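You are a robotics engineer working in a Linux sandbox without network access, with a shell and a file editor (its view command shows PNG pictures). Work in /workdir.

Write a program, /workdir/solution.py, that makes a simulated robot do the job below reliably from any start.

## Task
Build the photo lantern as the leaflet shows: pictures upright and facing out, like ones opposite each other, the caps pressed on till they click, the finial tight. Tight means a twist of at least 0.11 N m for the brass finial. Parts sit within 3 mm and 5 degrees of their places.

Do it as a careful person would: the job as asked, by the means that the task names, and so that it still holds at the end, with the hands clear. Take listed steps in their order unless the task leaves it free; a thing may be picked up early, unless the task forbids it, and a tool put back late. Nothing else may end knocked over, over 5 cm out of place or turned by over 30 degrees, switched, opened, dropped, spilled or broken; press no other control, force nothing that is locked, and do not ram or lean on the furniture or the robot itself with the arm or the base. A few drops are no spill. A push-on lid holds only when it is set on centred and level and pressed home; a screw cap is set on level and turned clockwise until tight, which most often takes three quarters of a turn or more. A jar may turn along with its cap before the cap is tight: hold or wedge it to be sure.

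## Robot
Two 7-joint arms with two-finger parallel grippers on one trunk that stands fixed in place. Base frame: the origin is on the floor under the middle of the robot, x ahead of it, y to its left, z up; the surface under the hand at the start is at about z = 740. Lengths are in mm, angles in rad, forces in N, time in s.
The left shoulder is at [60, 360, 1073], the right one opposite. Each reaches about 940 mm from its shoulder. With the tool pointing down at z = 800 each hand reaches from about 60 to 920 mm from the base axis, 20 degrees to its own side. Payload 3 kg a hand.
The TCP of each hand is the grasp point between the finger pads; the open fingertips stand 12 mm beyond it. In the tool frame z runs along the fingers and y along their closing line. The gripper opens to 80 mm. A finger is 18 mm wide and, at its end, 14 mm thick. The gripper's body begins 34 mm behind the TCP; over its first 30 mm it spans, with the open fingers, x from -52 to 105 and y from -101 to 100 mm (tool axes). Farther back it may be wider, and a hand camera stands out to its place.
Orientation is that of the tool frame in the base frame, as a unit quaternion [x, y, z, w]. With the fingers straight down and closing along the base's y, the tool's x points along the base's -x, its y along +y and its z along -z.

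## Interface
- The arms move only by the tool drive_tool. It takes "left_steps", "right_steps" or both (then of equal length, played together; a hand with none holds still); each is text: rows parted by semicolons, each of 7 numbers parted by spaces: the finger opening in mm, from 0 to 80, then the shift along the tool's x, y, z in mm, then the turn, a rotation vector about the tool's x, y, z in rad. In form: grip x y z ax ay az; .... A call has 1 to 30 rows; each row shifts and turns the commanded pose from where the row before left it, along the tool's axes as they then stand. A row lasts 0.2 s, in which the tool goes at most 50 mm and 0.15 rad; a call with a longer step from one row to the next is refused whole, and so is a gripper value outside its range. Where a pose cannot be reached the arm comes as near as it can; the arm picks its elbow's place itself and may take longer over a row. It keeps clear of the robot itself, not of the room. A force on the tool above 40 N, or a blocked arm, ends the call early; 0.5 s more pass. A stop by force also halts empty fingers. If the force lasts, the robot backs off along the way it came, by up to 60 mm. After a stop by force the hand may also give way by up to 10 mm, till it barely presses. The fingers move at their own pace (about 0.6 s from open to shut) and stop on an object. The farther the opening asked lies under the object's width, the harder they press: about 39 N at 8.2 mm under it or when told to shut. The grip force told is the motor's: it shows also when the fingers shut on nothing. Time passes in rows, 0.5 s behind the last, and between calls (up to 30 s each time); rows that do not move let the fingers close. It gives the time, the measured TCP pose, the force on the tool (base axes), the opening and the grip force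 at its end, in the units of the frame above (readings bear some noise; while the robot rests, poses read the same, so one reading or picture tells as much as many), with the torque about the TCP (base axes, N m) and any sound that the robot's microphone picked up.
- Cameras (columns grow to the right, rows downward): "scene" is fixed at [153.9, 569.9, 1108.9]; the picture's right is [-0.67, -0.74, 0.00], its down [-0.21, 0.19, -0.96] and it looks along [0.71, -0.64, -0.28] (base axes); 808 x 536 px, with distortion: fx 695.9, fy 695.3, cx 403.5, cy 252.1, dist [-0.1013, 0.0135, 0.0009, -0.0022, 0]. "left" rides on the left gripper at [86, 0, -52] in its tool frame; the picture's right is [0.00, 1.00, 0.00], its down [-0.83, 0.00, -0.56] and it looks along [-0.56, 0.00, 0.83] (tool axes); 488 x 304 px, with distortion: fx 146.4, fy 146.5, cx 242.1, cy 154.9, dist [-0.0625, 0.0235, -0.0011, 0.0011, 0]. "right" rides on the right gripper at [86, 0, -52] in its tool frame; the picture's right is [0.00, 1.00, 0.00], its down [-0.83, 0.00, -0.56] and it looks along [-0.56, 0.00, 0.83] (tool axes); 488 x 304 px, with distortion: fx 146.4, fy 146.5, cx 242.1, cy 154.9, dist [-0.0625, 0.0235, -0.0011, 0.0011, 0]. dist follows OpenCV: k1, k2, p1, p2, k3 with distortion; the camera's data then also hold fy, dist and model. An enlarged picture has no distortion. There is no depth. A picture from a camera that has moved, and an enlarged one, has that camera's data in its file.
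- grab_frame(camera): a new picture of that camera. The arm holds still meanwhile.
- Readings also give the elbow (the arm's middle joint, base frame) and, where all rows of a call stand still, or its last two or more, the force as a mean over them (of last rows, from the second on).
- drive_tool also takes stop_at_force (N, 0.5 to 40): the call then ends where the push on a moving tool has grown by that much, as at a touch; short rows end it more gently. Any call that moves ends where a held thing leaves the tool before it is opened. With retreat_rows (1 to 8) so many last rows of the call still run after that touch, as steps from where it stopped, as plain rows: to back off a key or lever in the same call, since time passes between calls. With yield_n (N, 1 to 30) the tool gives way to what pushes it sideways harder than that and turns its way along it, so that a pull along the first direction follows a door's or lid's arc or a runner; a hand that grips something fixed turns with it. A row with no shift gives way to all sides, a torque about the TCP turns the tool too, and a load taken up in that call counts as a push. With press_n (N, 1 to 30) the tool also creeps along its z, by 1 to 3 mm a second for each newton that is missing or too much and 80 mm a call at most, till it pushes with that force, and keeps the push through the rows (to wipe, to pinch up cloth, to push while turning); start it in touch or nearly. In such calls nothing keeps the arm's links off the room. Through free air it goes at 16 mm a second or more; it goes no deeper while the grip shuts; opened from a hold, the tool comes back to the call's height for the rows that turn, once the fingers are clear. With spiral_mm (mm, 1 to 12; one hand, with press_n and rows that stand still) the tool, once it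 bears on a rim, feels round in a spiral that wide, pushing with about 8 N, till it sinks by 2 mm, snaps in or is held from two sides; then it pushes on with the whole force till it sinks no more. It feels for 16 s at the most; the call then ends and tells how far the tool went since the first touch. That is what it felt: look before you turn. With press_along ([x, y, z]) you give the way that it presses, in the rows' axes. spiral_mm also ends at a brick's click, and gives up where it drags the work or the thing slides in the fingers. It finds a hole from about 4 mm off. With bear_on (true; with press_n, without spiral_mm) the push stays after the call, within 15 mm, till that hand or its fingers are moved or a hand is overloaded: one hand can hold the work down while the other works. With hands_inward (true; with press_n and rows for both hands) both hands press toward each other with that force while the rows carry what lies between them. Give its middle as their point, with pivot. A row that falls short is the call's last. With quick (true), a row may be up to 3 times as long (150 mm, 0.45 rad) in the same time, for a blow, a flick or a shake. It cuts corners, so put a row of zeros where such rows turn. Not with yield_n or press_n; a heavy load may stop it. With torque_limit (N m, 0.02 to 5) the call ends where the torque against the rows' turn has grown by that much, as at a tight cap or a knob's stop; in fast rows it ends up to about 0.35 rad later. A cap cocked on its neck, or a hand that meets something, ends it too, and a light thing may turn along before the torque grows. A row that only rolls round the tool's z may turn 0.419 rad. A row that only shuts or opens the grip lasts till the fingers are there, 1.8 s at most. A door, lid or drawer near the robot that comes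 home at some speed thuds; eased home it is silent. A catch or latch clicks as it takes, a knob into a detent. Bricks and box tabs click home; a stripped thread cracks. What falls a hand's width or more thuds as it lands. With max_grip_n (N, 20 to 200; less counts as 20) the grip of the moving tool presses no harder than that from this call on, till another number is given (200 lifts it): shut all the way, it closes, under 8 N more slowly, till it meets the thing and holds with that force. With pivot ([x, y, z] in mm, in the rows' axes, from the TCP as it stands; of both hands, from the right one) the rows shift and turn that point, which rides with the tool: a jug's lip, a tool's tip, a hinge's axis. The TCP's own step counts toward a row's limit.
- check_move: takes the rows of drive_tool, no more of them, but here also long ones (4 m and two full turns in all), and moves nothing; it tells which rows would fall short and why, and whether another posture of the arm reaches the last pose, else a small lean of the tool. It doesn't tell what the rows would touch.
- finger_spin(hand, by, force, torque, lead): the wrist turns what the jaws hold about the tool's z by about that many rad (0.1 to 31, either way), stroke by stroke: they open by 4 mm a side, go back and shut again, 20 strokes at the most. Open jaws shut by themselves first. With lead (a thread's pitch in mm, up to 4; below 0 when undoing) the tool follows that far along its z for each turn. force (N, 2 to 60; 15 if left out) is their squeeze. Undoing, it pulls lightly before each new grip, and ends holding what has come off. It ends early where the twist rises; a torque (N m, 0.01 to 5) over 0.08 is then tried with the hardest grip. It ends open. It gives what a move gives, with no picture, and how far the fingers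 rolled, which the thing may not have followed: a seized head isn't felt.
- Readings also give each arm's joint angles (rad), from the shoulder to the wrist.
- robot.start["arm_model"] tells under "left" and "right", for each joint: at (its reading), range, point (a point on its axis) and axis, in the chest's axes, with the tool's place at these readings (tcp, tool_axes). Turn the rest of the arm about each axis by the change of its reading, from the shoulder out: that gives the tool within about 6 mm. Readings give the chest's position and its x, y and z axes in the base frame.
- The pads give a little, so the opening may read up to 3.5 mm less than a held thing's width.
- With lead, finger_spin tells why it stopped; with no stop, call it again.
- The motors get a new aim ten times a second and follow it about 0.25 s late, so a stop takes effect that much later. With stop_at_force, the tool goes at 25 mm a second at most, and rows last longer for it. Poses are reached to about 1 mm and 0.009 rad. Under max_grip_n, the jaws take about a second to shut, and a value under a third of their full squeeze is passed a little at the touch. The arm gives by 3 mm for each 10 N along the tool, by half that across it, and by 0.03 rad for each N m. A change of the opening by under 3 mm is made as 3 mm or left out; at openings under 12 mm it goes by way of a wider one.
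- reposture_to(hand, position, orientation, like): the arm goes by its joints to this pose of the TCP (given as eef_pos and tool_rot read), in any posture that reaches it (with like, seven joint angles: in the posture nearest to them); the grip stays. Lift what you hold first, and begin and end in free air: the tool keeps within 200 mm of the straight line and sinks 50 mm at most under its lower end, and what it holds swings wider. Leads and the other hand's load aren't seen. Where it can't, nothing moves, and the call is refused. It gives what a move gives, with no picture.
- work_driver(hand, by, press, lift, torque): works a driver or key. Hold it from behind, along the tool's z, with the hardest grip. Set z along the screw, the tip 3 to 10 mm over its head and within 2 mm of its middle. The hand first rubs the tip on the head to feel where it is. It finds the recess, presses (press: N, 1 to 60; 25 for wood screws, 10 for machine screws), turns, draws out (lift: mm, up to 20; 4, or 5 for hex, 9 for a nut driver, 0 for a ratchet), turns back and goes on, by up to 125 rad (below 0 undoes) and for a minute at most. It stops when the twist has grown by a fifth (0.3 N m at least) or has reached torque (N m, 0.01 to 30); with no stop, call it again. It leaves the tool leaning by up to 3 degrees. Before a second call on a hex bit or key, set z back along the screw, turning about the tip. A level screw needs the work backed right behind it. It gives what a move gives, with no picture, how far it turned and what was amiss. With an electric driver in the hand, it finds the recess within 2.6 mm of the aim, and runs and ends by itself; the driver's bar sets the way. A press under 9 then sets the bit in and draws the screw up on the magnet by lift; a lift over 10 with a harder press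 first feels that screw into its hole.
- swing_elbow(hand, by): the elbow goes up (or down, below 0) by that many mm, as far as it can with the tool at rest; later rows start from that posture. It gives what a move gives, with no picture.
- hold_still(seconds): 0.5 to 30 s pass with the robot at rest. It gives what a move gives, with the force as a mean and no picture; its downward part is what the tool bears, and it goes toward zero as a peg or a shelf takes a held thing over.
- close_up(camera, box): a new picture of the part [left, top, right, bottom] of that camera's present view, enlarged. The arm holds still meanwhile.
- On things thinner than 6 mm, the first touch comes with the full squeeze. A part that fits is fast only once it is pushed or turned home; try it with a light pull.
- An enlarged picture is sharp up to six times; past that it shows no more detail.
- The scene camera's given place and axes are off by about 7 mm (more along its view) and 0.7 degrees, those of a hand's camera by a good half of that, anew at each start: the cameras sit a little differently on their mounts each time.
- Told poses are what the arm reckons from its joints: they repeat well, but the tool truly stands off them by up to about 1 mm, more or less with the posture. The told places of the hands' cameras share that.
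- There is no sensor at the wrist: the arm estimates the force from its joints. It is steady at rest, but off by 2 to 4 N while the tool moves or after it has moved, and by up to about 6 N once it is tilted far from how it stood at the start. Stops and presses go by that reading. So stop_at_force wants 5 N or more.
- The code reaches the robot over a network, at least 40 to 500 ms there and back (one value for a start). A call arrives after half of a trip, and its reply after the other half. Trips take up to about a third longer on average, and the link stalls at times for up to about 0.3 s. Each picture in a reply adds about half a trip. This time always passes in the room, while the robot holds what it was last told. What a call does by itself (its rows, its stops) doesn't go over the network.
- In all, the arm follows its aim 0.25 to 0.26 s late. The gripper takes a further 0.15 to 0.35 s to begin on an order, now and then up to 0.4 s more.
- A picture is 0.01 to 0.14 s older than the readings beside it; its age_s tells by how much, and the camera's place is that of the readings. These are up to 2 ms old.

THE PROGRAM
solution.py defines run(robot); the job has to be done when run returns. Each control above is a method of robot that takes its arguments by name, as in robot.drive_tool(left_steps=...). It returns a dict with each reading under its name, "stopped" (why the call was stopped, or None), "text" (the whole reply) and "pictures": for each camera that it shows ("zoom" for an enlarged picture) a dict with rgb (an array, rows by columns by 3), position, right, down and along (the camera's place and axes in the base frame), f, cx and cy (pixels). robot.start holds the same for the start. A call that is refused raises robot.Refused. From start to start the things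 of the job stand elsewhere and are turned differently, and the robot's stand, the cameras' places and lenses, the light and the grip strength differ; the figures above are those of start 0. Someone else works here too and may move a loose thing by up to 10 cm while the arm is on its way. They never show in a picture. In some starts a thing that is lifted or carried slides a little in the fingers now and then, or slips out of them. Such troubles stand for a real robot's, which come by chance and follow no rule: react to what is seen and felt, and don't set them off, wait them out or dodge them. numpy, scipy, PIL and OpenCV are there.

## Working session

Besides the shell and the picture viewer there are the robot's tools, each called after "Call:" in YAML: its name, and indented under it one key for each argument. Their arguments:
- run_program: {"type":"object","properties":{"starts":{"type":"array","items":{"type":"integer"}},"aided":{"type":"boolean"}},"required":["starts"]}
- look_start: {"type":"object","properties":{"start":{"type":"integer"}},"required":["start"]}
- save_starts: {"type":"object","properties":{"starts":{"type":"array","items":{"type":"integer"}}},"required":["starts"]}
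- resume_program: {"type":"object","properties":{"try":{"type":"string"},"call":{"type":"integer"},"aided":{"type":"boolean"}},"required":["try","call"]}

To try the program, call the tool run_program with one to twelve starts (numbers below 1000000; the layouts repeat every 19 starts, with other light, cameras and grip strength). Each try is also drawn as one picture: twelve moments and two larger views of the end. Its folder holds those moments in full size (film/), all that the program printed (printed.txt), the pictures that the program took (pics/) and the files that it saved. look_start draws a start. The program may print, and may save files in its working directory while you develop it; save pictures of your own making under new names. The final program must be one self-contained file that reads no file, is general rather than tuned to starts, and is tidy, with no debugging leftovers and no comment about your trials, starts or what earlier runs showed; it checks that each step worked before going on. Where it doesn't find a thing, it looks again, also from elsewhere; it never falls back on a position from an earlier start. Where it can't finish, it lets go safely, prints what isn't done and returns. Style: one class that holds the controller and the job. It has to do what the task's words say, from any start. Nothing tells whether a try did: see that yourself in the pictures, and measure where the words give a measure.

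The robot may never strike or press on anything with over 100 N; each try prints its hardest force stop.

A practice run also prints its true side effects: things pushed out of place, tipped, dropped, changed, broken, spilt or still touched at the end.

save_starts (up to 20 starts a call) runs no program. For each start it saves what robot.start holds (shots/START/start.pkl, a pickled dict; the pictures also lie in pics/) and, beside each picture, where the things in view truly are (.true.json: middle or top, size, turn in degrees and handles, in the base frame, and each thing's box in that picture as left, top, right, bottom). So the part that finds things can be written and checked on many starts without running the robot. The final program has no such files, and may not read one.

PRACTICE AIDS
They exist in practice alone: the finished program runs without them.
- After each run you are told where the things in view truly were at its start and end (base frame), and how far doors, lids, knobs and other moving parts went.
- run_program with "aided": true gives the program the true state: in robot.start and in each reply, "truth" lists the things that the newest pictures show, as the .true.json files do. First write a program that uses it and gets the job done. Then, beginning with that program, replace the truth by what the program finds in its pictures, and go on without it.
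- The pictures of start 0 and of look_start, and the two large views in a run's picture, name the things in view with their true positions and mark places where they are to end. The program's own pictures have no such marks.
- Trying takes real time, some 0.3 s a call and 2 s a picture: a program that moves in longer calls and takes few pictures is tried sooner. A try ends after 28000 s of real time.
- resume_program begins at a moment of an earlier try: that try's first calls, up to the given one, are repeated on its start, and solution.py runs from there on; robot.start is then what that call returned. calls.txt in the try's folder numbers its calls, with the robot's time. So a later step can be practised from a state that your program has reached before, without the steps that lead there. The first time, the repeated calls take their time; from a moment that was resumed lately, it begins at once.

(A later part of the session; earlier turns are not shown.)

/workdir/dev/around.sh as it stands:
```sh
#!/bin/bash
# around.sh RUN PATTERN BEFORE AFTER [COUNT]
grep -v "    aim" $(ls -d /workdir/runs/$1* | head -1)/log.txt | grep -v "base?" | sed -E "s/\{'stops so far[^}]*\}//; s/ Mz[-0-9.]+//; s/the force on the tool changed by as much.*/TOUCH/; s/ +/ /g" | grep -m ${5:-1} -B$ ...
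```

Call:
run_program:
  starts: [186,187,188,189,190,191,192,193,194,195,196,197]

```text
start 186: the program ran to its end; ended at 1170 s after 949 calls; force stops 0; side effects: none; picture: runs/053_start186/film.png
truly, at the start (base frame, mm): lantern base middle [766.0, 2.0, 804.0], turned -86.0 degrees; battery tea light middle [707.0, 170.0, 760.0], turned -144.0 degrees; diffuser tube middle [682.0, 282.0, 775.0], turned 175.0 degrees; top frame middle [676.0, -261.0, 752.0], turned -112.0 degrees; lantern roof middle [740.0, -128.0, 766.0], turned -90.0 degrees; corner post middle [859.0, -155.0, 798.0], turned -99.0 degrees; dog picture pane middle [810.0, 262.0, 791.0], turned -97.0 degrees; corner post middle [851.0, -211.0, 798.0], turned -99.0 degrees; hills picture pane middle [797.0, 151.0, 791.0], turned -97.0 degrees; corner post middle [842.0, -266.0, 798.0], turned -99.0 degrees; dog picture pane middle [887.0, 140.0, 791.0], turned -97.0 degrees; corner post middle [834.0, -321.0, 798.0], turned -99.0 degrees; hills picture pane middle [900.0, 252.0, 791.0], turned -97.0 degrees; push cap middle [701.0, 107.0, 747.0], turned 145.0 degrees; push cap middle [651.0, 82.0, 747.0], turned 164.0 degrees; push cap middle [656.0, -5.0, 747.0], turned 153.0 degrees
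truly, at the end (base frame, mm): lantern base middle [766.0, 2.0, 804.0], turned -86.0 degrees; battery tea light middle [766.0, 2.0, 784.0], turned -95.0 degrees; diffuser tube middle [766.0, 2.0, 799.0], turned -136.0 degrees; top frame middle [766.0, 2.0, 855.0], turned -87.0 degrees; lantern roof middle [766.0, 2.0, 878.0], turned -86.0 degrees; corner post middle [808.0, 50.0, 805.0], turned -86.0 degrees; dog picture pane middle [811.0, 5.0, 807.0], turned 94.0 degrees; corner post middle [814.0, -40.0, 805.0], turned -85.0 degrees; hills picture pane middle [770.0, -43.0, 807.0], turned 4.0 degrees; corner post middle [718.0, 43.0, 805.0], turned 4.0 degrees; dog picture pane middle [721.0, -1.0, 807.0], turned -86.0 degrees; corner post middle [724.0, -47.0, 805.0], turned -86.0 degrees; hills picture pane middle [763.0, 47.0, 807.0], turned -176.0 degrees; push cap middle [808.0, 50.0, 867.0], turned 117.0 degrees; push cap middle [718.0, 43.0, 867.0], turned -157.0 degrees; push cap middle [814.0, -40.0, 867.0], turned 126.0 degrees
The lantern is built.

start 187: the program ran to its end; ended at 1452 s after 1304 calls; force stops 0; side effects: none; picture: runs/053_start187/film.png
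truly, at the start (base frame, mm): lantern base middle [759.0, -2.0, 804.0], turned -94.0 degrees; battery tea light middle [626.0, 158.0, 760.0], turned 173.0 degrees; diffuser tube middle [627.0, 291.0, 775.0], turned -168.0 degrees; top frame middle [671.0, -270.0, 752.0], turned -89.0 degrees; lantern roof middle [754.0, -137.0, 766.0], turned -86.0 degrees; corner post middle [884.0, -128.0, 798.0], turned -103.0 degrees; dog picture pane middle [807.0, 310.0, 791.0], turned -119.0 degrees; corner post middle [872.0, -183.0, 798.0], turned -103.0 degrees; hills picture pane middle [752.0, 213.0, 791.0], turned -119.0 degrees; corner post middle [859.0, -237.0, 798.0], turned -103.0 degrees; dog picture pane middle [830.0, 169.0, 791.0], turned -119.0 degrees; corner post middle [846.0, -292.0, 798.0], turned -103.0 degrees; hills picture pane middle [885.0, 266.0, 791.0], turned -119.0 degrees; push cap middle [661.0, 10.0, 747.0], turned 167.0 degrees; push cap middle [602.0, 44.0, 747.0], turned -175.0 degrees; push cap middle [643.0, 89.0, 747.0], turned 168.0 degrees
truly, at the end (base frame, mm): lantern base middle [760.0, -4.0, 804.0], turned -95.0 degrees; battery tea light middle [760.0, -4.0, 784.0], turned -147.0 degrees; diffuser tube middle [761.0, -3.0, 799.0], turned -128.0 degrees; top frame middle [760.0, -3.0, 855.0], turned -95.0 degrees; lantern roof middle [754.0, -137.0, 766.0], turned -86.0 degrees; corner post middle [809.0, 36.0, 805.0], turned -96.0 degrees; dog picture pane middle [716.0, 0.0, 807.0], turned -95.0 degrees; corner post middle [800.0, -53.0, 805.0], turned -4.0 degrees; hills picture pane middle [756.0, -49.0, 807.0], turned -5.0 degrees; corner post middle [711.0, -44.0, 805.0], turned -5.0 degrees; dog picture pane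 middle [804.0, -8.0, 807.0], turned 84.0 degrees; corner post middle [719.0, 45.0, 805.0], turned -96.0 degrees; hills picture pane middle [763.0, 40.0, 807.0], turned 175.0 degrees; push cap middle [660.0, 10.0, 747.0], turned 166.0 degrees; push cap middle [602.0, 44.0, 747.0], turned -175.0 degrees; push cap middle [643.0, 89.0, 747.0], turned 168.0 degrees
Setback: the cap does not go in.
Setback: the cap does not go in.
Setback: the cap does not go in.
Setback: the cap does not go in.
Setback: the cap does not go in.
Not built in: 3 cap, 1 roof, 1 finial.

start 188: the program ran to its end; ended at 1266 s after 1006 calls; force stops 0; side effects: none; picture: runs/053_start188/film.png
truly, at the start (base frame, mm): lantern base middle [709.0, 45.0, 804.0], turned -96.0 degrees; battery tea light middle [644.0, 169.0, 760.0], turned 169.0 degrees; diffuser tube middle [666.0, 268.0, 775.0], turned -170.0 degrees; top frame middle [701.0, -263.0, 752.0], turned -86.0 degrees; lantern roof middle [732.0, -120.0, 766.0], turned -91.0 degrees; corner post middle [839.0, -171.0, 798.0], turned -88.0 degrees; dog picture pane middle [782.0, 308.0, 791.0], turned -80.0 degrees; corner post middle [840.0, -227.0, 798.0], turned -88.0 degrees; hills picture pane middle [802.0, 198.0, 791.0], turned -80.0 degrees; corner post middle [842.0, -283.0, 798.0], turned -88.0 degrees; dog picture pane middle [891.0, 214.0, 791.0], turned -80.0 degrees; corner post middle [844.0, -339.0, 798.0], turned -88.0 degrees; hills picture pane middle [871.0, 324.0, 791.0], turned -80.0 degrees; push cap middle [723.0, 148.0, 747.0], turned -162.0 degrees; push cap middle [576.0, 73.0, 747.0], turned -174.0 degrees; push cap middle [610.0, 72.0, 747.0], turned 163.0 degrees
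truly, at the end (base frame, mm): lantern base middle [705.0, 43.0, 804.0], turned -93.0 degrees; battery tea light middle [705.0, 42.0, 784.0], turned 137.0 degrees; diffuser tube middle [705.0, 44.0, 799.0], turned 172.0 degrees; top frame middle [705.0, 43.0, 855.0], turned -94.0 degrees; lantern roof middle [705.0, 43.0, 879.0], turned -93.0 degrees; corner post middle [752.0, 86.0, 805.0], turned -93.0 degrees; dog picture pane middle [750.0, 42.0, 807.0], turned 87.0 degrees; corner post middle [748.0, -5.0, 805.0], turned -2.0 degrees; hills picture pane middle [703.0, -3.0, 807.0], turned -3.0 degrees; corner post middle [662.0, 90.0, 805.0], turned -2.0 degrees; dog picture pane middle [661.0, 47.0, 807.0], turned -93.0 degrees; corner post middle [658.0, 0.0, 805.0], turned -3.0 degrees; hills picture pane middle [708.0, 88.0, 807.0], turned 177.0 degrees; push cap middle [662.0, 90.0, 867.0], turned -45.0 degrees; push cap middle [752.0, 85.0, 867.0], turned 143.0 degrees; push cap middle [658.0, 0.0, 867.0], turned 99.0 degrees
The lantern is built.

start 189: the program ran to its end; ended at 1219 s after 869 calls; force stops 0; side effects: none; picture: runs/053_start189/film.png
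truly, at the start (base frame, mm): lantern base middle [731.0, 38.0, 804.0], turned -87.0 degrees; battery tea light middle [635.0, 167.0, 760.0], turned -175.0 degrees; diffuser tube middle [635.0, 256.0, 775.0], turned -168.0 degrees; top frame middle [770.0, -305.0, 752.0], turned -97.0 degrees; lantern roof middle [760.0, -102.0, 766.0], turned -97.0 degrees; corner post middle [882.0, -37.0, 798.0], turned -86.0 degrees; dog picture pane middle [761.0, 327.0, 791.0], turned -103.0 degrees; corner post middle [886.0, -93.0, 798.0], turned -86.0 degrees; hills picture pane middle [735.0, 218.0, 791.0], turned -103.0 degrees; corner post middle [890.0, -148.0, 798.0], turned -86.0 degrees; dog picture pane middle [823.0, 197.0, 791.0], turned -103.0 degrees; corner post middle [894.0, -204.0, 798.0], turned -86.0 degrees; hills picture pane middle [849.0, 306.0, 791.0], turned -103.0 degrees; push cap middle [630.0, 112.0, 747.0], turned 175.0 degrees; push cap middle [636.0, 29.0, 747.0], turned -176.0 degrees; push cap middle [630.0, -113.0, 747.0], turned -168.0 degrees
truly, at the end (base frame, mm): lantern base middle [732.0, 38.0, 804.0], turned -86.0 degrees; battery tea light middle [732.0, 38.0, 784.0], turned 144.0 degrees; diffuser tube middle [732.0, 39.0, 799.0], turned -178.0 degrees; top frame middle [731.0, 38.0, 855.0], turned -86.0 degrees; lantern roof middle [731.0, 38.0, 878.0], turned -85.0 degrees; corner post middle [779.0, -3.0, 805.0], turned 4.0 degrees; dog picture pane middle [777.0, 42.0, 807.0], turned 94.0 degrees; corner post middle [773.0, 87.0, 805.0], turned -87.0 degrees; hills picture pane middle [735.0, -7.0, 807.0], turned 4.0 degrees; corner post middle [690.0, -9.0, 805.0], turned 4.0 degrees; dog picture pane middle [687.0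, 35.0, 807.0], turned -87.0 degrees; corner post middle [684.0, 81.0, 805.0], turned -85.0 degrees; hills picture pane middle [729.0, 84.0, 807.0], turned -176.0 degrees; push cap middle [774.0, 86.0, 867.0], turned 114.0 degrees; push cap middle [684.0, 80.0, 867.0], turned 110.0 degrees; push cap middle [690.0, -9.0, 867.0], turned -118.0 degrees
The lantern is built.

start 190: the program ran to its end; ended at 1068 s after 923 calls; force stops 0; side effects: none; picture: runs/053_start190/film.png
truly, at the start (base frame, mm): lantern base middle [760.0, 23.0, 804.0], turned -94.0 degrees; battery tea light middle [678.0, 147.0, 760.0], turned -170.0 degrees; diffuser tube middle [638.0, 288.0, 775.0], turned -160.0 degrees; top frame middle [718.0, -317.0, 752.0], turned -74.0 degrees; lantern roof middle [755.0, -146.0, 766.0], turned -112.0 degrees; corner post middle [868.0, -92.0, 798.0], turned -87.0 degrees; dog picture pane middle [747.0, 311.0, 791.0], turned -89.0 degrees; corner post middle [871.0, -148.0, 798.0], turned -87.0 degrees; hills picture pane middle [749.0, 199.0, 791.0], turned -89.0 degrees; corner post middle [873.0, -204.0, 798.0], turned -87.0 degrees; dog picture pane middle [839.0, 200.0, 791.0], turned -89.0 degrees; corner post middle [876.0, -260.0, 798.0], turned -87.0 degrees; hills picture pane middle [837.0, 312.0, 791.0], turned -89.0 degrees; push cap middle [650.0, 65.0, 747.0], turned 170.0 degrees; push cap middle [603.0, 85.0, 747.0], turned 170.0 degrees; push cap middle [641.0, -40.0, 747.0], turned 147.0 degrees
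truly, at the end (base frame, mm): lantern base middle [760.0, 23.0, 804.0], turned -94.0 degrees; battery tea light middle [760.0, 22.0, 784.0], turned 110.0 degrees; diffuser tube middle [760.0, 23.0, 799.0], turned 166.0 degrees; top frame middle [760.0, 23.0, 855.0], turned -95.0 degrees; lantern roof middle [760.0, 23.0, 878.0], turned -94.0 degrees; corner post middle [808.0, 64.0, 805.0], turned -93.0 degrees; dog picture pane middle [805.0, 19.0, 807.0], turned 86.0 degrees; corner post middle [801.0, -26.0, 805.0], turned -5.0 degrees; hills picture pane middle [764.0, 68.0, 807.0], turned 175.0 degrees; corner post middle [711.0, -18.0, 805.0], turned -5.0 degrees; dog picture pane middle [714.0, 26.0, 807.0], turned -94.0 degrees; corner post middle [718.0, 71.0, 805.0], turned -95.0 degrees; hills picture pane middle [756.0, -22.0, 807.0], turned -4.0 degrees; push cap middle [808.0, 64.0, 867.0], turned 164.0 degrees; push cap middle [718.0, 71.0, 867.0], turned 145.0 degrees; push cap middle [801.0, -26.0, 867.0], turned 67.0 degrees
The lantern is built.

start 191: the program ran to its end; ended at 1546 s after 1158 calls; force stops 0; side effects: none; picture: runs/053_start191/film.png
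truly, at the start (base frame, mm): lantern base middle [719.0, 31.0, 804.0], turned -91.0 degrees; battery tea light middle [605.0, 171.0, 760.0], turned -166.0 degrees; diffuser tube middle [651.0, 264.0, 775.0], turned -147.0 degrees; top frame middle [745.0, -329.0, 752.0], turned -99.0 degrees; lantern roof middle [724.0, -103.0, 766.0], turned -96.0 degrees; corner post middle [857.0, -5.0, 798.0], turned -81.0 degrees; dog picture pane middle [751.0, 344.0, 791.0], turned -88.0 degrees; corner post middle [866.0, -60.0, 798.0], turned -81.0 degrees; hills picture pane middle [755.0, 232.0, 791.0], turned -88.0 degrees; corner post middle [875.0, -115.0, 798.0], turned -81.0 degrees; dog picture pane middle [845.0, 235.0, 791.0], turned -88.0 degrees; corner post middle [884.0, -170.0, 798.0], turned -81.0 degrees; hills picture pane middle [841.0, 347.0, 791.0], turned -88.0 degrees; push cap middle [597.0, 77.0, 747.0], turned -161.0 degrees; push cap middle [597.0, 117.0, 747.0], turned 177.0 degrees; push cap middle [596.0, -10.0, 747.0], turned -177.0 degrees
truly, at the end (base frame, mm): lantern base middle [719.0, 31.0, 804.0], turned -91.0 degrees; battery tea light middle [719.0, 31.0, 784.0], turned 163.0 degrees; diffuser tube middle [719.0, 31.0, 799.0], turned -178.0 degrees; top frame middle [718.0, 31.0, 855.0], turned -91.0 degrees; lantern roof middle [718.0, 31.0, 878.0], turned -89.0 degrees; corner post middle [764.0, 76.0, 805.0], turned -92.0 degrees; dog picture pane middle [764.0, 30.0, 807.0], turned 89.0 degrees; corner post middle [674.0, 77.0, 805.0], turned -90.0 degrees; hills picture pane middle [719.0, 76.0, 807.0], turned 179.0 degrees; corner post middle [673.0, -13.0, 805.0], turned -1.0 degrees; dog picture pane middle [674.0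, 32.0, 807.0], turned -91.0 degrees; corner post middle [763.0, -14.0, 805.0], turned -1.0 degrees; hills picture pane middle [718.0, -14.0, 807.0], turned -1.0 degrees; push cap middle [674.0, 77.0, 867.0], turned -159.0 degrees; push cap middle [764.0, 75.0, 867.0], turned 164.0 degrees; push cap middle [673.0, -13.0, 867.0], turned -133.0 degrees
Setback: the hills has slipped out.
The lantern is built.

start 192: the program ran to its end; ended at 1319 s after 869 calls; force stops 0; side effects: none; picture: runs/053_start192/film.png
truly, at the start (base frame, mm): lantern base middle [714.0, 31.0, 804.0], turned -75.0 degrees; battery tea light middle [615.0, 150.0, 760.0], turned 175.0 degrees; diffuser tube middle [674.0, 252.0, 775.0], turned -149.0 degrees; top frame middle [698.0, -275.0, 752.0], turned -100.0 degrees; lantern roof middle [733.0, -156.0, 766.0], turned -90.0 degrees; corner post middle [834.0, -147.0, 798.0], turned -94.0 degrees; dog picture pane middle [764.0, 304.0, 791.0], turned -84.0 degrees; corner post middle [830.0, -203.0, 798.0], turned -94.0 degrees; hills picture pane middle [775.0, 193.0, 791.0], turned -84.0 degrees; corner post middle [826.0, -259.0, 798.0], turned -94.0 degrees; dog picture pane middle [864.0, 201.0, 791.0], turned -84.0 degrees; corner post middle [822.0, -315.0, 798.0], turned -94.0 degrees; hills picture pane middle [854.0, 313.0, 791.0], turned -84.0 degrees; push cap middle [678.0, 174.0, 747.0], turned -173.0 degrees; push cap middle [676.0, 141.0, 747.0], turned -164.0 degrees; push cap middle [672.0, -73.0, 747.0], turned -175.0 degrees
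truly, at the end (base frame, mm): lantern base middle [714.0, 30.0, 804.0], turned -76.0 degrees; battery tea light middle [714.0, 30.0, 784.0], turned 160.0 degrees; diffuser tube middle [714.0, 31.0, 799.0], turned 165.0 degrees; top frame middle [714.0, 30.0, 855.0], turned -76.0 degrees; lantern roof middle [714.0, 31.0, 878.0], turned -75.0 degrees; corner post middle [659.0, 63.0, 805.0], turned 15.0 degrees; dog picture pane middle [758.0, 41.0, 807.0], turned 104.0 degrees; corner post middle [769.0, -2.0, 805.0], turned -164.0 degrees; hills picture pane middle [703.0, 73.0, 807.0], turned -166.0 degrees; corner post middle [681.0, -24.0, 805.0], turned -76.0 degrees; dog picture pane middle [671.0, 19.0, 807.0], turned -76.0 degrees; corner post middle [747.0, 85.0, 805.0], turned 15.0 degrees; hills picture pane middle [725.0, -13.0, 807.0], turned 14.0 degrees; push cap middle [746.0, 85.0, 867.0], turned 171.0 degrees; push cap middle [659.0, 63.0, 867.0], turned -166.0 degrees; push cap middle [682.0, -24.0, 867.0], turned 140.0 degrees
The lantern is built.

start 193: the program ran to its end; ended at 1257 s after 1003 calls; force stops 0; side effects: none; picture: runs/053_start193/film.png
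truly, at the start (base frame, mm): lantern base middle [714.0, 22.0, 804.0], turned -103.0 degrees; battery tea light middle [672.0, 150.0, 760.0], turned 176.0 degrees; diffuser tube middle [671.0, 234.0, 775.0], turned -173.0 degrees; top frame middle [689.0, -274.0, 752.0], turned -116.0 degrees; lantern roof middle [737.0, -119.0, 766.0], turned -86.0 degrees; corner post middle [906.0, -63.0, 798.0], turned -108.0 degrees; dog picture pane middle [766.0, 284.0, 791.0], turned -69.0 degrees; corner post middle [888.0, -116.0, 798.0], turned -108.0 degrees; hills picture pane middle [806.0, 180.0, 791.0], turned -69.0 degrees; corner post middle [871.0, -170.0, 798.0], turned -108.0 degrees; dog picture pane middle [890.0, 212.0, 791.0], turned -69.0 degrees; corner post middle [853.0, -223.0, 798.0], turned -108.0 degrees; hills picture pane middle [850.0, 316.0, 791.0], turned -69.0 degrees; push cap middle [601.0, 99.0, 747.0], turned 173.0 degrees; push cap middle [574.0, 38.0, 747.0], turned -175.0 degrees; push cap middle [599.0, -5.0, 747.0], turned 173.0 degrees
truly, at the end (base frame, mm): lantern base middle [714.0, 22.0, 804.0], turned -103.0 degrees; battery tea light middle [714.0, 22.0, 784.0], turned 122.0 degrees; diffuser tube middle [714.0, 22.0, 799.0], turned 129.0 degrees; top frame middle [714.0, 22.0, 855.0], turned -103.0 degrees; lantern roof middle [714.0, 22.0, 878.0], turned -102.0 degrees; corner post middle [767.0, 56.0, 805.0], turned -103.0 degrees; dog picture pane middle [758.0, 12.0, 807.0], turned 77.0 degrees; corner post middle [747.0, -32.0, 805.0], turned -13.0 degrees; hills picture pane middle [724.0, 66.0, 807.0], turned 167.0 degrees; corner post middle [660.0, -11.0, 805.0], turned -14.0 degrees; dog picture pane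 middle [670.0, 32.0, 807.0], turned -103.0 degrees; corner post middle [680.0, 76.0, 805.0], turned -104.0 degrees; hills picture pane middle [704.0, -22.0, 807.0], turned -13.0 degrees; push cap middle [680.0, 76.0, 867.0], turned 156.0 degrees; push cap middle [768.0, 56.0, 867.0], turned -138.0 degrees; push cap middle [747.0, -32.0, 867.0], turned -109.0 degrees
Setback: the light has slipped out.
The lantern is built.

start 194: the program ran to its end; ended at 1525 s after 876 calls; force stops 0; side effects: none; picture: runs/053_start194/film.png
truly, at the start (base frame, mm): lantern base middle [763.0, 21.0, 804.0], turned -59.0 degrees; battery tea light middle [666.0, 214.0, 760.0], turned -168.0 degrees; diffuser tube middle [658.0, 302.0, 775.0], turned 176.0 degrees; top frame middle [675.0, -298.0, 752.0], turned -82.0 degrees; lantern roof middle [707.0, -161.0, 766.0], turned -87.0 degrees; corner post middle [841.0, -159.0, 798.0], turned -96.0 degrees; dog picture pane middle [778.0, 309.0, 791.0], turned -89.0 degrees; corner post middle [835.0, -215.0, 798.0], turned -96.0 degrees; hills picture pane middle [780.0, 197.0, 791.0], turned -89.0 degrees; corner post middle [829.0, -270.0, 798.0], turned -96.0 degrees; dog picture pane middle [870.0, 198.0, 791.0], turned -89.0 degrees; corner post middle [823.0, -326.0, 798.0], turned -96.0 degrees; hills picture pane middle [868.0, 310.0, 791.0], turned -89.0 degrees; push cap middle [644.0, 92.0, 747.0], turned 162.0 degrees; push cap middle [649.0, -78.0, 747.0], turned -168.0 degrees; push cap middle [635.0, 2.0, 747.0], turned 150.0 degrees
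truly, at the end (base frame, mm): lantern base middle [763.0, 21.0, 804.0], turned -59.0 degrees; battery tea light middle [763.0, 20.0, 784.0], turned 178.0 degrees; diffuser tube middle [763.0, 21.0, 799.0], turned 162.0 degrees; top frame middle [763.0, 21.0, 855.0], turned -60.0 degrees; lantern roof middle [762.0, 21.0, 878.0], turned -60.0 degrees; corner post middle [825.0, 5.0, 805.0], turned -59.0 degrees; dog picture pane middle [801.0, 44.0, 807.0], turned 121.0 degrees; corner post middle [701.0, 37.0, 805.0], turned -59.0 degrees; hills picture pane middle [786.0, -18.0, 807.0], turned 31.0 degrees; corner post middle [748.0, -41.0, 805.0], turned -149.0 degrees; dog picture pane middle [725.0, -2.0, 807.0], turned -59.0 degrees; corner post middle [779.0, 83.0, 805.0], turned 30.0 degrees; hills picture pane middle [740.0, 60.0, 807.0], turned -150.0 degrees; push cap middle [778.0, 83.0, 867.0], turned -176.0 degrees; push cap middle [747.0, -41.0, 867.0], turned 148.0 degrees; push cap middle [824.0, 5.0, 867.0], turned 148.0 degrees
The lantern is built.

start 195: the program ran to its end; ended at 1173 s after 922 calls; force stops 0; side effects: none; picture: runs/053_start195/film.png
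truly, at the start (base frame, mm): lantern base middle [730.0, 14.0, 804.0], turned -66.0 degrees; battery tea light middle [624.0, 144.0, 760.0], turned -164.0 degrees; diffuser tube middle [658.0, 301.0, 775.0], turned -177.0 degrees; top frame middle [630.0, -258.0, 752.0], turned -86.0 degrees; lantern roof middle [768.0, -151.0, 766.0], turned -109.0 degrees; corner post middle [877.0, -114.0, 798.0], turned -91.0 degrees; dog picture pane middle [761.0, 324.0, 791.0], turned -97.0 degrees; corner post middle [876.0, -170.0, 798.0], turned -91.0 degrees; hills picture pane middle [748.0, 213.0, 791.0], turned -97.0 degrees; corner post middle [876.0, -226.0, 798.0], turned -91.0 degrees; dog picture pane middle [837.0, 202.0, 791.0], turned -97.0 degrees; corner post middle [875.0, -282.0, 798.0], turned -91.0 degrees; hills picture pane middle [851.0, 314.0, 791.0], turned -97.0 degrees; push cap middle [573.0, 28.0, 747.0], turned -179.0 degrees; push cap middle [582.0, 65.0, 747.0], turned -155.0 degrees; push cap middle [583.0, -8.0, 747.0], turned 160.0 degrees
truly, at the end (base frame, mm): lantern base middle [729.0, 14.0, 804.0], turned -66.0 degrees; battery tea light middle [729.0, 13.0, 784.0], turned -154.0 degrees; diffuser tube middle [730.0, 14.0, 799.0], turned 162.0 degrees; top frame middle [729.0, 14.0, 855.0], turned -67.0 degrees; lantern roof middle [729.0, 14.0, 878.0], turned -65.0 degrees; corner post middle [751.0, 73.0, 805.0], turned -67.0 degrees; dog picture pane middle [770.0, 32.0, 807.0], turned 114.0 degrees; corner post middle [707.0, -46.0, 805.0], turned -66.0 degrees; hills picture pane middle [748.0, -27.0, 807.0], turned 24.0 degrees; corner post middle [669.0, 37.0, 805.0], turned -65.0 degrees; dog picture pane middle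 [689.0, -4.0, 807.0], turned -66.0 degrees; corner post middle [788.0, -9.0, 805.0], turned -66.0 degrees; hills picture pane middle [710.0, 55.0, 807.0], turned -156.0 degrees; push cap middle [707.0, -46.0, 867.0], turned -154.0 degrees; push cap middle [670.0, 36.0, 867.0], turned -146.0 degrees; push cap middle [752.0, 73.0, 867.0], turned 125.0 degrees
The lantern is built.

start 196: the program ran to its end; ended at 1521 s after 1056 calls; force stops 1, the hardest at 40 N; side effects: none; picture: runs/053_start196/film.png
truly, at the start (base frame, mm): lantern base middle [707.0, 35.0, 804.0], turned -97.0 degrees; battery tea light middle [680.0, 176.0, 760.0], turned -168.0 degrees; diffuser tube middle [671.0, 267.0, 775.0], turned -169.0 degrees; top frame middle [680.0, -286.0, 752.0], turned -99.0 degrees; lantern roof middle [721.0, -162.0, 766.0], turned -84.0 degrees; corner post middle [827.0, -78.0, 798.0], turned -84.0 degrees; dog picture pane middle [742.0, 308.0, 791.0], turned -89.0 degrees; corner post middle [833.0, -134.0, 798.0], turned -84.0 degrees; hills picture pane middle [745.0, 196.0, 791.0], turned -89.0 degrees; corner post middle [839.0, -190.0, 798.0], turned -84.0 degrees; dog picture pane middle [835.0, 198.0, 791.0], turned -89.0 degrees; corner post middle [845.0, -245.0, 798.0], turned -84.0 degrees; hills picture pane middle [832.0, 310.0, 791.0], turned -89.0 degrees; push cap middle [591.0, 82.0, 747.0], turned 161.0 degrees; push cap middle [596.0, 47.0, 747.0], turned 152.0 degrees; push cap middle [579.0, 4.0, 747.0], turned 161.0 degrees
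truly, at the end (base frame, mm): lantern base middle [707.0, 35.0, 804.0], turned -97.0 degrees; battery tea light middle [708.0, 35.0, 784.0], turned 50.0 degrees; diffuser tube middle [708.0, 35.0, 799.0], turned 124.0 degrees; top frame middle [707.0, 34.0, 855.0], turned -98.0 degrees; lantern roof middle [708.0, 34.0, 878.0], turned -97.0 degrees; corner post middle [757.0, 74.0, 805.0], turned -97.0 degrees; dog picture pane middle [752.0, 30.0, 807.0], turned 83.0 degrees; corner post middle [669.0, 85.0, 805.0], turned -8.0 degrees; hills picture pane middle [701.0, -9.0, 807.0], turned -7.0 degrees; corner post middle [746.0, -16.0, 805.0], turned -7.0 degrees; dog picture pane middle [663.0, 40.0, 807.0], turned -98.0 degrees; corner post middle [657.0, -4.0, 805.0], turned -9.0 degrees; hills picture pane middle [714.0, 79.0, 807.0], turned 173.0 degrees; push cap middle [668.0, 85.0, 867.0], turned 105.0 degrees; push cap middle [758.0, 74.0, 867.0], turned 85.0 degrees; push cap middle [657.0, -4.0, 867.0], turned -161.0 degrees
Setback: the hills has slipped out.
Setback: the cap has slipped out.
Setback: the roof has slipped out.
The lantern is built.

start 197: the program ran to its end; ended at 1159 s after 947 calls; force stops 0; side effects: none; picture: runs/053_start197/film.png
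truly, at the start (base frame, mm): lantern base middle [757.0, 31.0, 804.0], turned -109.0 degrees; battery tea light middle [637.0, 173.0, 760.0], turned 172.0 degrees; diffuser tube middle [626.0, 250.0, 775.0], turned -159.0 degrees; top frame middle [676.0, -264.0, 752.0], turned -92.0 degrees; lantern roof middle [734.0, -139.0, 766.0], turned -59.0 degrees; corner post middle [843.0, -149.0, 798.0], turned -93.0 degrees; dog picture pane middle [749.0, 327.0, 791.0], turned -80.0 degrees; corner post middle [840.0, -205.0, 798.0], turned -93.0 degrees; hills picture pane middle [770.0, 217.0, 791.0], turned -80.0 degrees; corner post middle [838.0, -261.0, 798.0], turned -93.0 degrees; dog picture pane middle [858.0, 233.0, 791.0], turned -80.0 degrees; corner post middle [835.0, -317.0, 798.0], turned -93.0 degrees; hills picture pane middle [838.0, 343.0, 791.0], turned -80.0 degrees; push cap middle [643.0, 106.0, 747.0], turned -171.0 degrees; push cap middle [602.0, 57.0, 747.0], turned 172.0 degrees; push cap middle [624.0, -15.0, 747.0], turned -172.0 degrees
truly, at the end (base frame, mm): lantern base middle [727.0, 41.0, 804.0], turned -116.0 degrees; battery tea light middle [728.0, 41.0, 784.0], turned -94.0 degrees; diffuser tube middle [728.0, 40.0, 799.0], turned 160.0 degrees; top frame middle [727.0, 41.0, 855.0], turned -116.0 degrees; lantern roof middle [726.0, 41.0, 878.0], turned -25.0 degrees; corner post middle [787.0, 62.0, 805.0], turned -116.0 degrees; dog picture pane middle [768.0, 21.0, 807.0], turned 64.0 degrees; corner post middle [748.0, -19.0, 805.0], turned -116.0 degrees; hills picture pane middle [747.0, 82.0, 807.0], turned 155.0 degrees; corner post middle [706.0, 101.0, 805.0], turned -116.0 degrees; dog picture pane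 middle [687.0, 62.0, 807.0], turned -116.0 degrees; corner post middle [667.0, 20.0, 805.0], turned -24.0 degrees; hills picture pane middle [708.0, 0.0, 807.0], turned -25.0 degrees; push cap middle [706.0, 101.0, 867.0], turned -167.0 degrees; push cap middle [787.0, 62.0, 867.0], turned -168.0 degrees; push cap middle [748.0, -19.0, 867.0], turned -151.0 degrees
The lantern is built.
```

```bash
cd /workdir/dev && grep -n "====\|Setback" ../runs/053_start187/log.txt | head -60; W=220 ./around.sh 053_start187 "does not go in" 30 4 1
```

```text
146:==== light call 109 real 185 cpu 31
196:==== tube call 149 real 250 cpu 36
247:==== post call 194 real 327 cpu 41
315:==== post call 248 real 423 cpu 46
371:==== post call 291 real 497 cpu 49
422:==== post call 331 real 571 cpu 54
470:==== dog call 370 real 646 cpu 58
533:==== dog call 426 real 751 cpu 66
584:==== hills call 475 real 833 cpu 71
639:==== hills call 526 real 929 cpu 77
701:==== frame call 587 real 1035 cpu 83
761:==== cap call 636 real 1137 cpu 93
818:==== cap call 682 real 1257 cpu 102
952:REPORT Setback: the cap does not go in. | call 811
1040:==== cap call 834 real 1641 cpu 160
1134:REPORT Setback: the cap does not go in. | call 929
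1212:==== cap call 950 real 1972 cpu 203
1311:REPORT Setback: the cap does not go in. | call 1052
1397:==== cap call 1073 real 2319 cpu 252
1495:REPORT Setback: the cap does not go in. | call 1169
1589:==== cap call 1190 real 2666 cpu 305
1690:REPORT Setback: the cap does not go in. | call 1292
#769 t850.1 r swing_to<travel<travel<line_up<insert n1 p[802.7,-46.2,910.4] F[-2.8,-0.2,0.1] w13.8/44.8 q1.16,-1.06 
 fit136 measure<line_up 0.69 r0.93/76 r1.00/9 r0.94/49 s0.77/22 s0.00/0 r0.00/0 r0.48/63 r0.14/14 r0.89/156 r0.36/14 r0.86/140 s0.39/18 s0.79/131 s0.21/29 s0.46/252 base=[0.35 0.38 0.11 0.3 0.08 1.44] part=[-0.25 0.02 0.
 fit137 measure<line_up 0.69 r0.93/76 r1.00/9 r0.94/49 s0.77/22 s0.00/0 r0.00/0 r0.48/63 r0.14/14 r0.88/156 r0.29/14 r0.86/140 s0.50/18 s0.79/131 s0.21/29 s0.47/252 base=[0.38 0.31 0.04 0.32 0.12 0.75] part=[-0.26 0.02 0
 off<line_up 0.47 34.38 1.5
#775 t854.8 r line_up<insert n2 {'stop_at_force': 9} p[802.6,-46.7,890.0] F[-0.1,0.3,1.2] w13.8/45.0 q1.16,-1.07 
#776 t855.7 r line_up<insert n1 p[802.4,-46.3,890.2] F[0.3,0.2,1.3] w13.8/44.6 q1.16,-1.06 
 fit138 measure<line_up 0.65 r0.97/76 r0.84/19 r0.95/73 s0.83/23 s0.78/9 r1.00/10 r0.88/65 r0.21/14 r0.67/133 r1.00/12 r0.89/90 s0.46/26 s0.57/274 s0.14/28 s0.44/252 base=[-0.18 -0.1 -0.35 0.14 0.24 -4.54] part=[-0.01 0.
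 off<line_up 0.51 14.35 1.7
#782 t859.1 r line_up<insert n1 {'stop_at_force': 9} p[801.8,-47.0,889.1] F[0.3,0.8,1.7] w13.8/45.4 q1.17,-1.07 
#783 t860.0 r line_up<insert n1 p[801.8,-47.0,888.9] F[0.4,0.8,1.7] w13.8/44.9 q1.17,-1.07 
 fit139 measure<line_up 0.66 r0.96/76 r0.89/19 r0.97/73 s0.85/20 s1.00/8 r0.58/12 r0.93/69 r0.00/14 r0.77/128 r0.58/12 r0.93/83 s0.32/28 s0.57/288 s0.14/29 s0.48/253 base=[ 0.17 0.91 0.49 -0.2 -0.25 10.65] part=[ 0.04 0.
 off<line_up 1.62 12.59 1.2
#789 t863.2 r line_up<insert n1 {'stop_at_force': 9} p[803.2,-45.7,888.0] F[-0.3,0.0,2.7] w13.8/44.8 q1.16,-1.06 
#790 t864.1 r line_up<insert n1 p[803.3,-45.7,888.1] F[-0.4,0.0,2.5] w13.8/44.7 q1.16,-1.06 
 fit140 measure<line_up 0.67 r0.96/76 r0.82/22 r0.96/76 s0.82/22 s0.80/10 r1.00/12 r0.88/69 r0.14/14 r0.72/130 r1.00/14 r0.94/78 s0.54/28 s0.62/288 s0.07/29 s0.42/253 base=[ -0.01 -0.91 -0.47 0.3 0.36 -10.19] part=[-0.06
 off<line_up 1.55 12.43 0.8
#796 t867.4 r line_up<insert n1 {'stop_at_force': 9} p[802.8,-47.5,887.7] F[-1.7,1.8,0.6] w13.8/45.6 q1.16,-1.07 
#797 t868.3 r line_up<insert n1 p[802.8,-47.4,887.6] F[-1.7,1.7,0.6] w13.8/44.8 q1.16,-1.07 
 fit141 measure<line_up 0.67 r0.96/76 r0.86/21 r0.97/76 s0.82/22 s0.88/8 r1.00/12 r0.88/66 r0.21/14 r0.73/128 r1.00/14 r0.93/75 s0.50/26 s0.60/292 s0.07/28 s0.43/253 base=[ 0. -0.04 -0.14 0.14 0.14 0.23] part=[ 0.07 0.02
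 off<line_up 0.09 12.18 0.5
#803 t871.6 r lower<insert n1 {'stop_at_force': 7} p[802.7,-47.3,886.6] F[-2.4,0.7,1.4] w13.8/45.2 q1.16,-1.07 
#804 t873.5 r lower<insert n9 {'stop_at_force': 7} p[803.0,-47.5,885.0] F[0.5,-0.2,1.2] w13.8/45.2 q1.16,-1.07 stopped in row 6 (right hand): TOUCH
 off<lower 0.69 9.49 1.9
#805 t878.2 r press<lower<insert n5 {'press_n': 9,'spiral_mm': 2.5} p[800.9,-50.3,877.7] F[-2.5,-0.8,3.3] w13.8/44.7 q1.19,-1.08 stopped in row 5 (right hand): it sank and bears again, or is held from two sides; the com 
 TEXT the right tool went since the first touch: [-2.0, -3.0, -7.2] | stopped in row 5 (right hand): it sank and bears again, or is held from two sides; the commanded pose is now the measured one
#806 t879.5 r lower<insert n3 {'stop_at_force': 10} p[801.4,-50.3,877.6] F[-2.9,-0.7,7.2] w13.8/45.0 q1.18,-1.07 
 off<lower 3.41 2.09 4.5
#807 t880.4 r lower<insert n1 p[801.4,-50.3,877.6] F[-2.8,-0.7,7.5] w13.8/44.8 q1.18,-1.07 
 fit142 measure<lower 0.59 r0.92/76 r0.83/24 s0.75/24 s1.00/12 r0.00/0 r0.90/29 r0.33/15 r0.81/110 s0.36/22 s0.56/340 s0.04/28 s0.45/243 base=[-0.36 -0.47 0.29 -0.19 -0.32 1.29] part=[ 0.21 -0.01 -0.16 0.07 -2.02 -0.06] 
 off<lower 3.18 1.86 6.6
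REPORT Setback: the cap does not go in. | call 811
#812 t884.8 l set_grip<back_off<back_off n2 {'max_grip_n': 200} p[469.0,330.0,1238.7] F[0.0,0.4,1.9] w8.1/0.0 q2.11,0.07 
#813 t886.9 r back_off<back_off n7 p[801.2,-50.5,893.8] F[0.0,-0.2,-2.6] w13.8/44.7 q1.18,-1.07 
#814 t888.2 r back_off<back_off n3 p[802.0,-49.8,909.5] F[-0.6,-2.4,0.1] w13.8/44.6 q1.17,-1.06 
#815 t889.9 r swing_to<travel<travel<park<survey<find_base n1 p[734.2,-140.2,986.4] F[0.7,1.0,0.2] w13.8/45.3 q1.68,-0.62 
```

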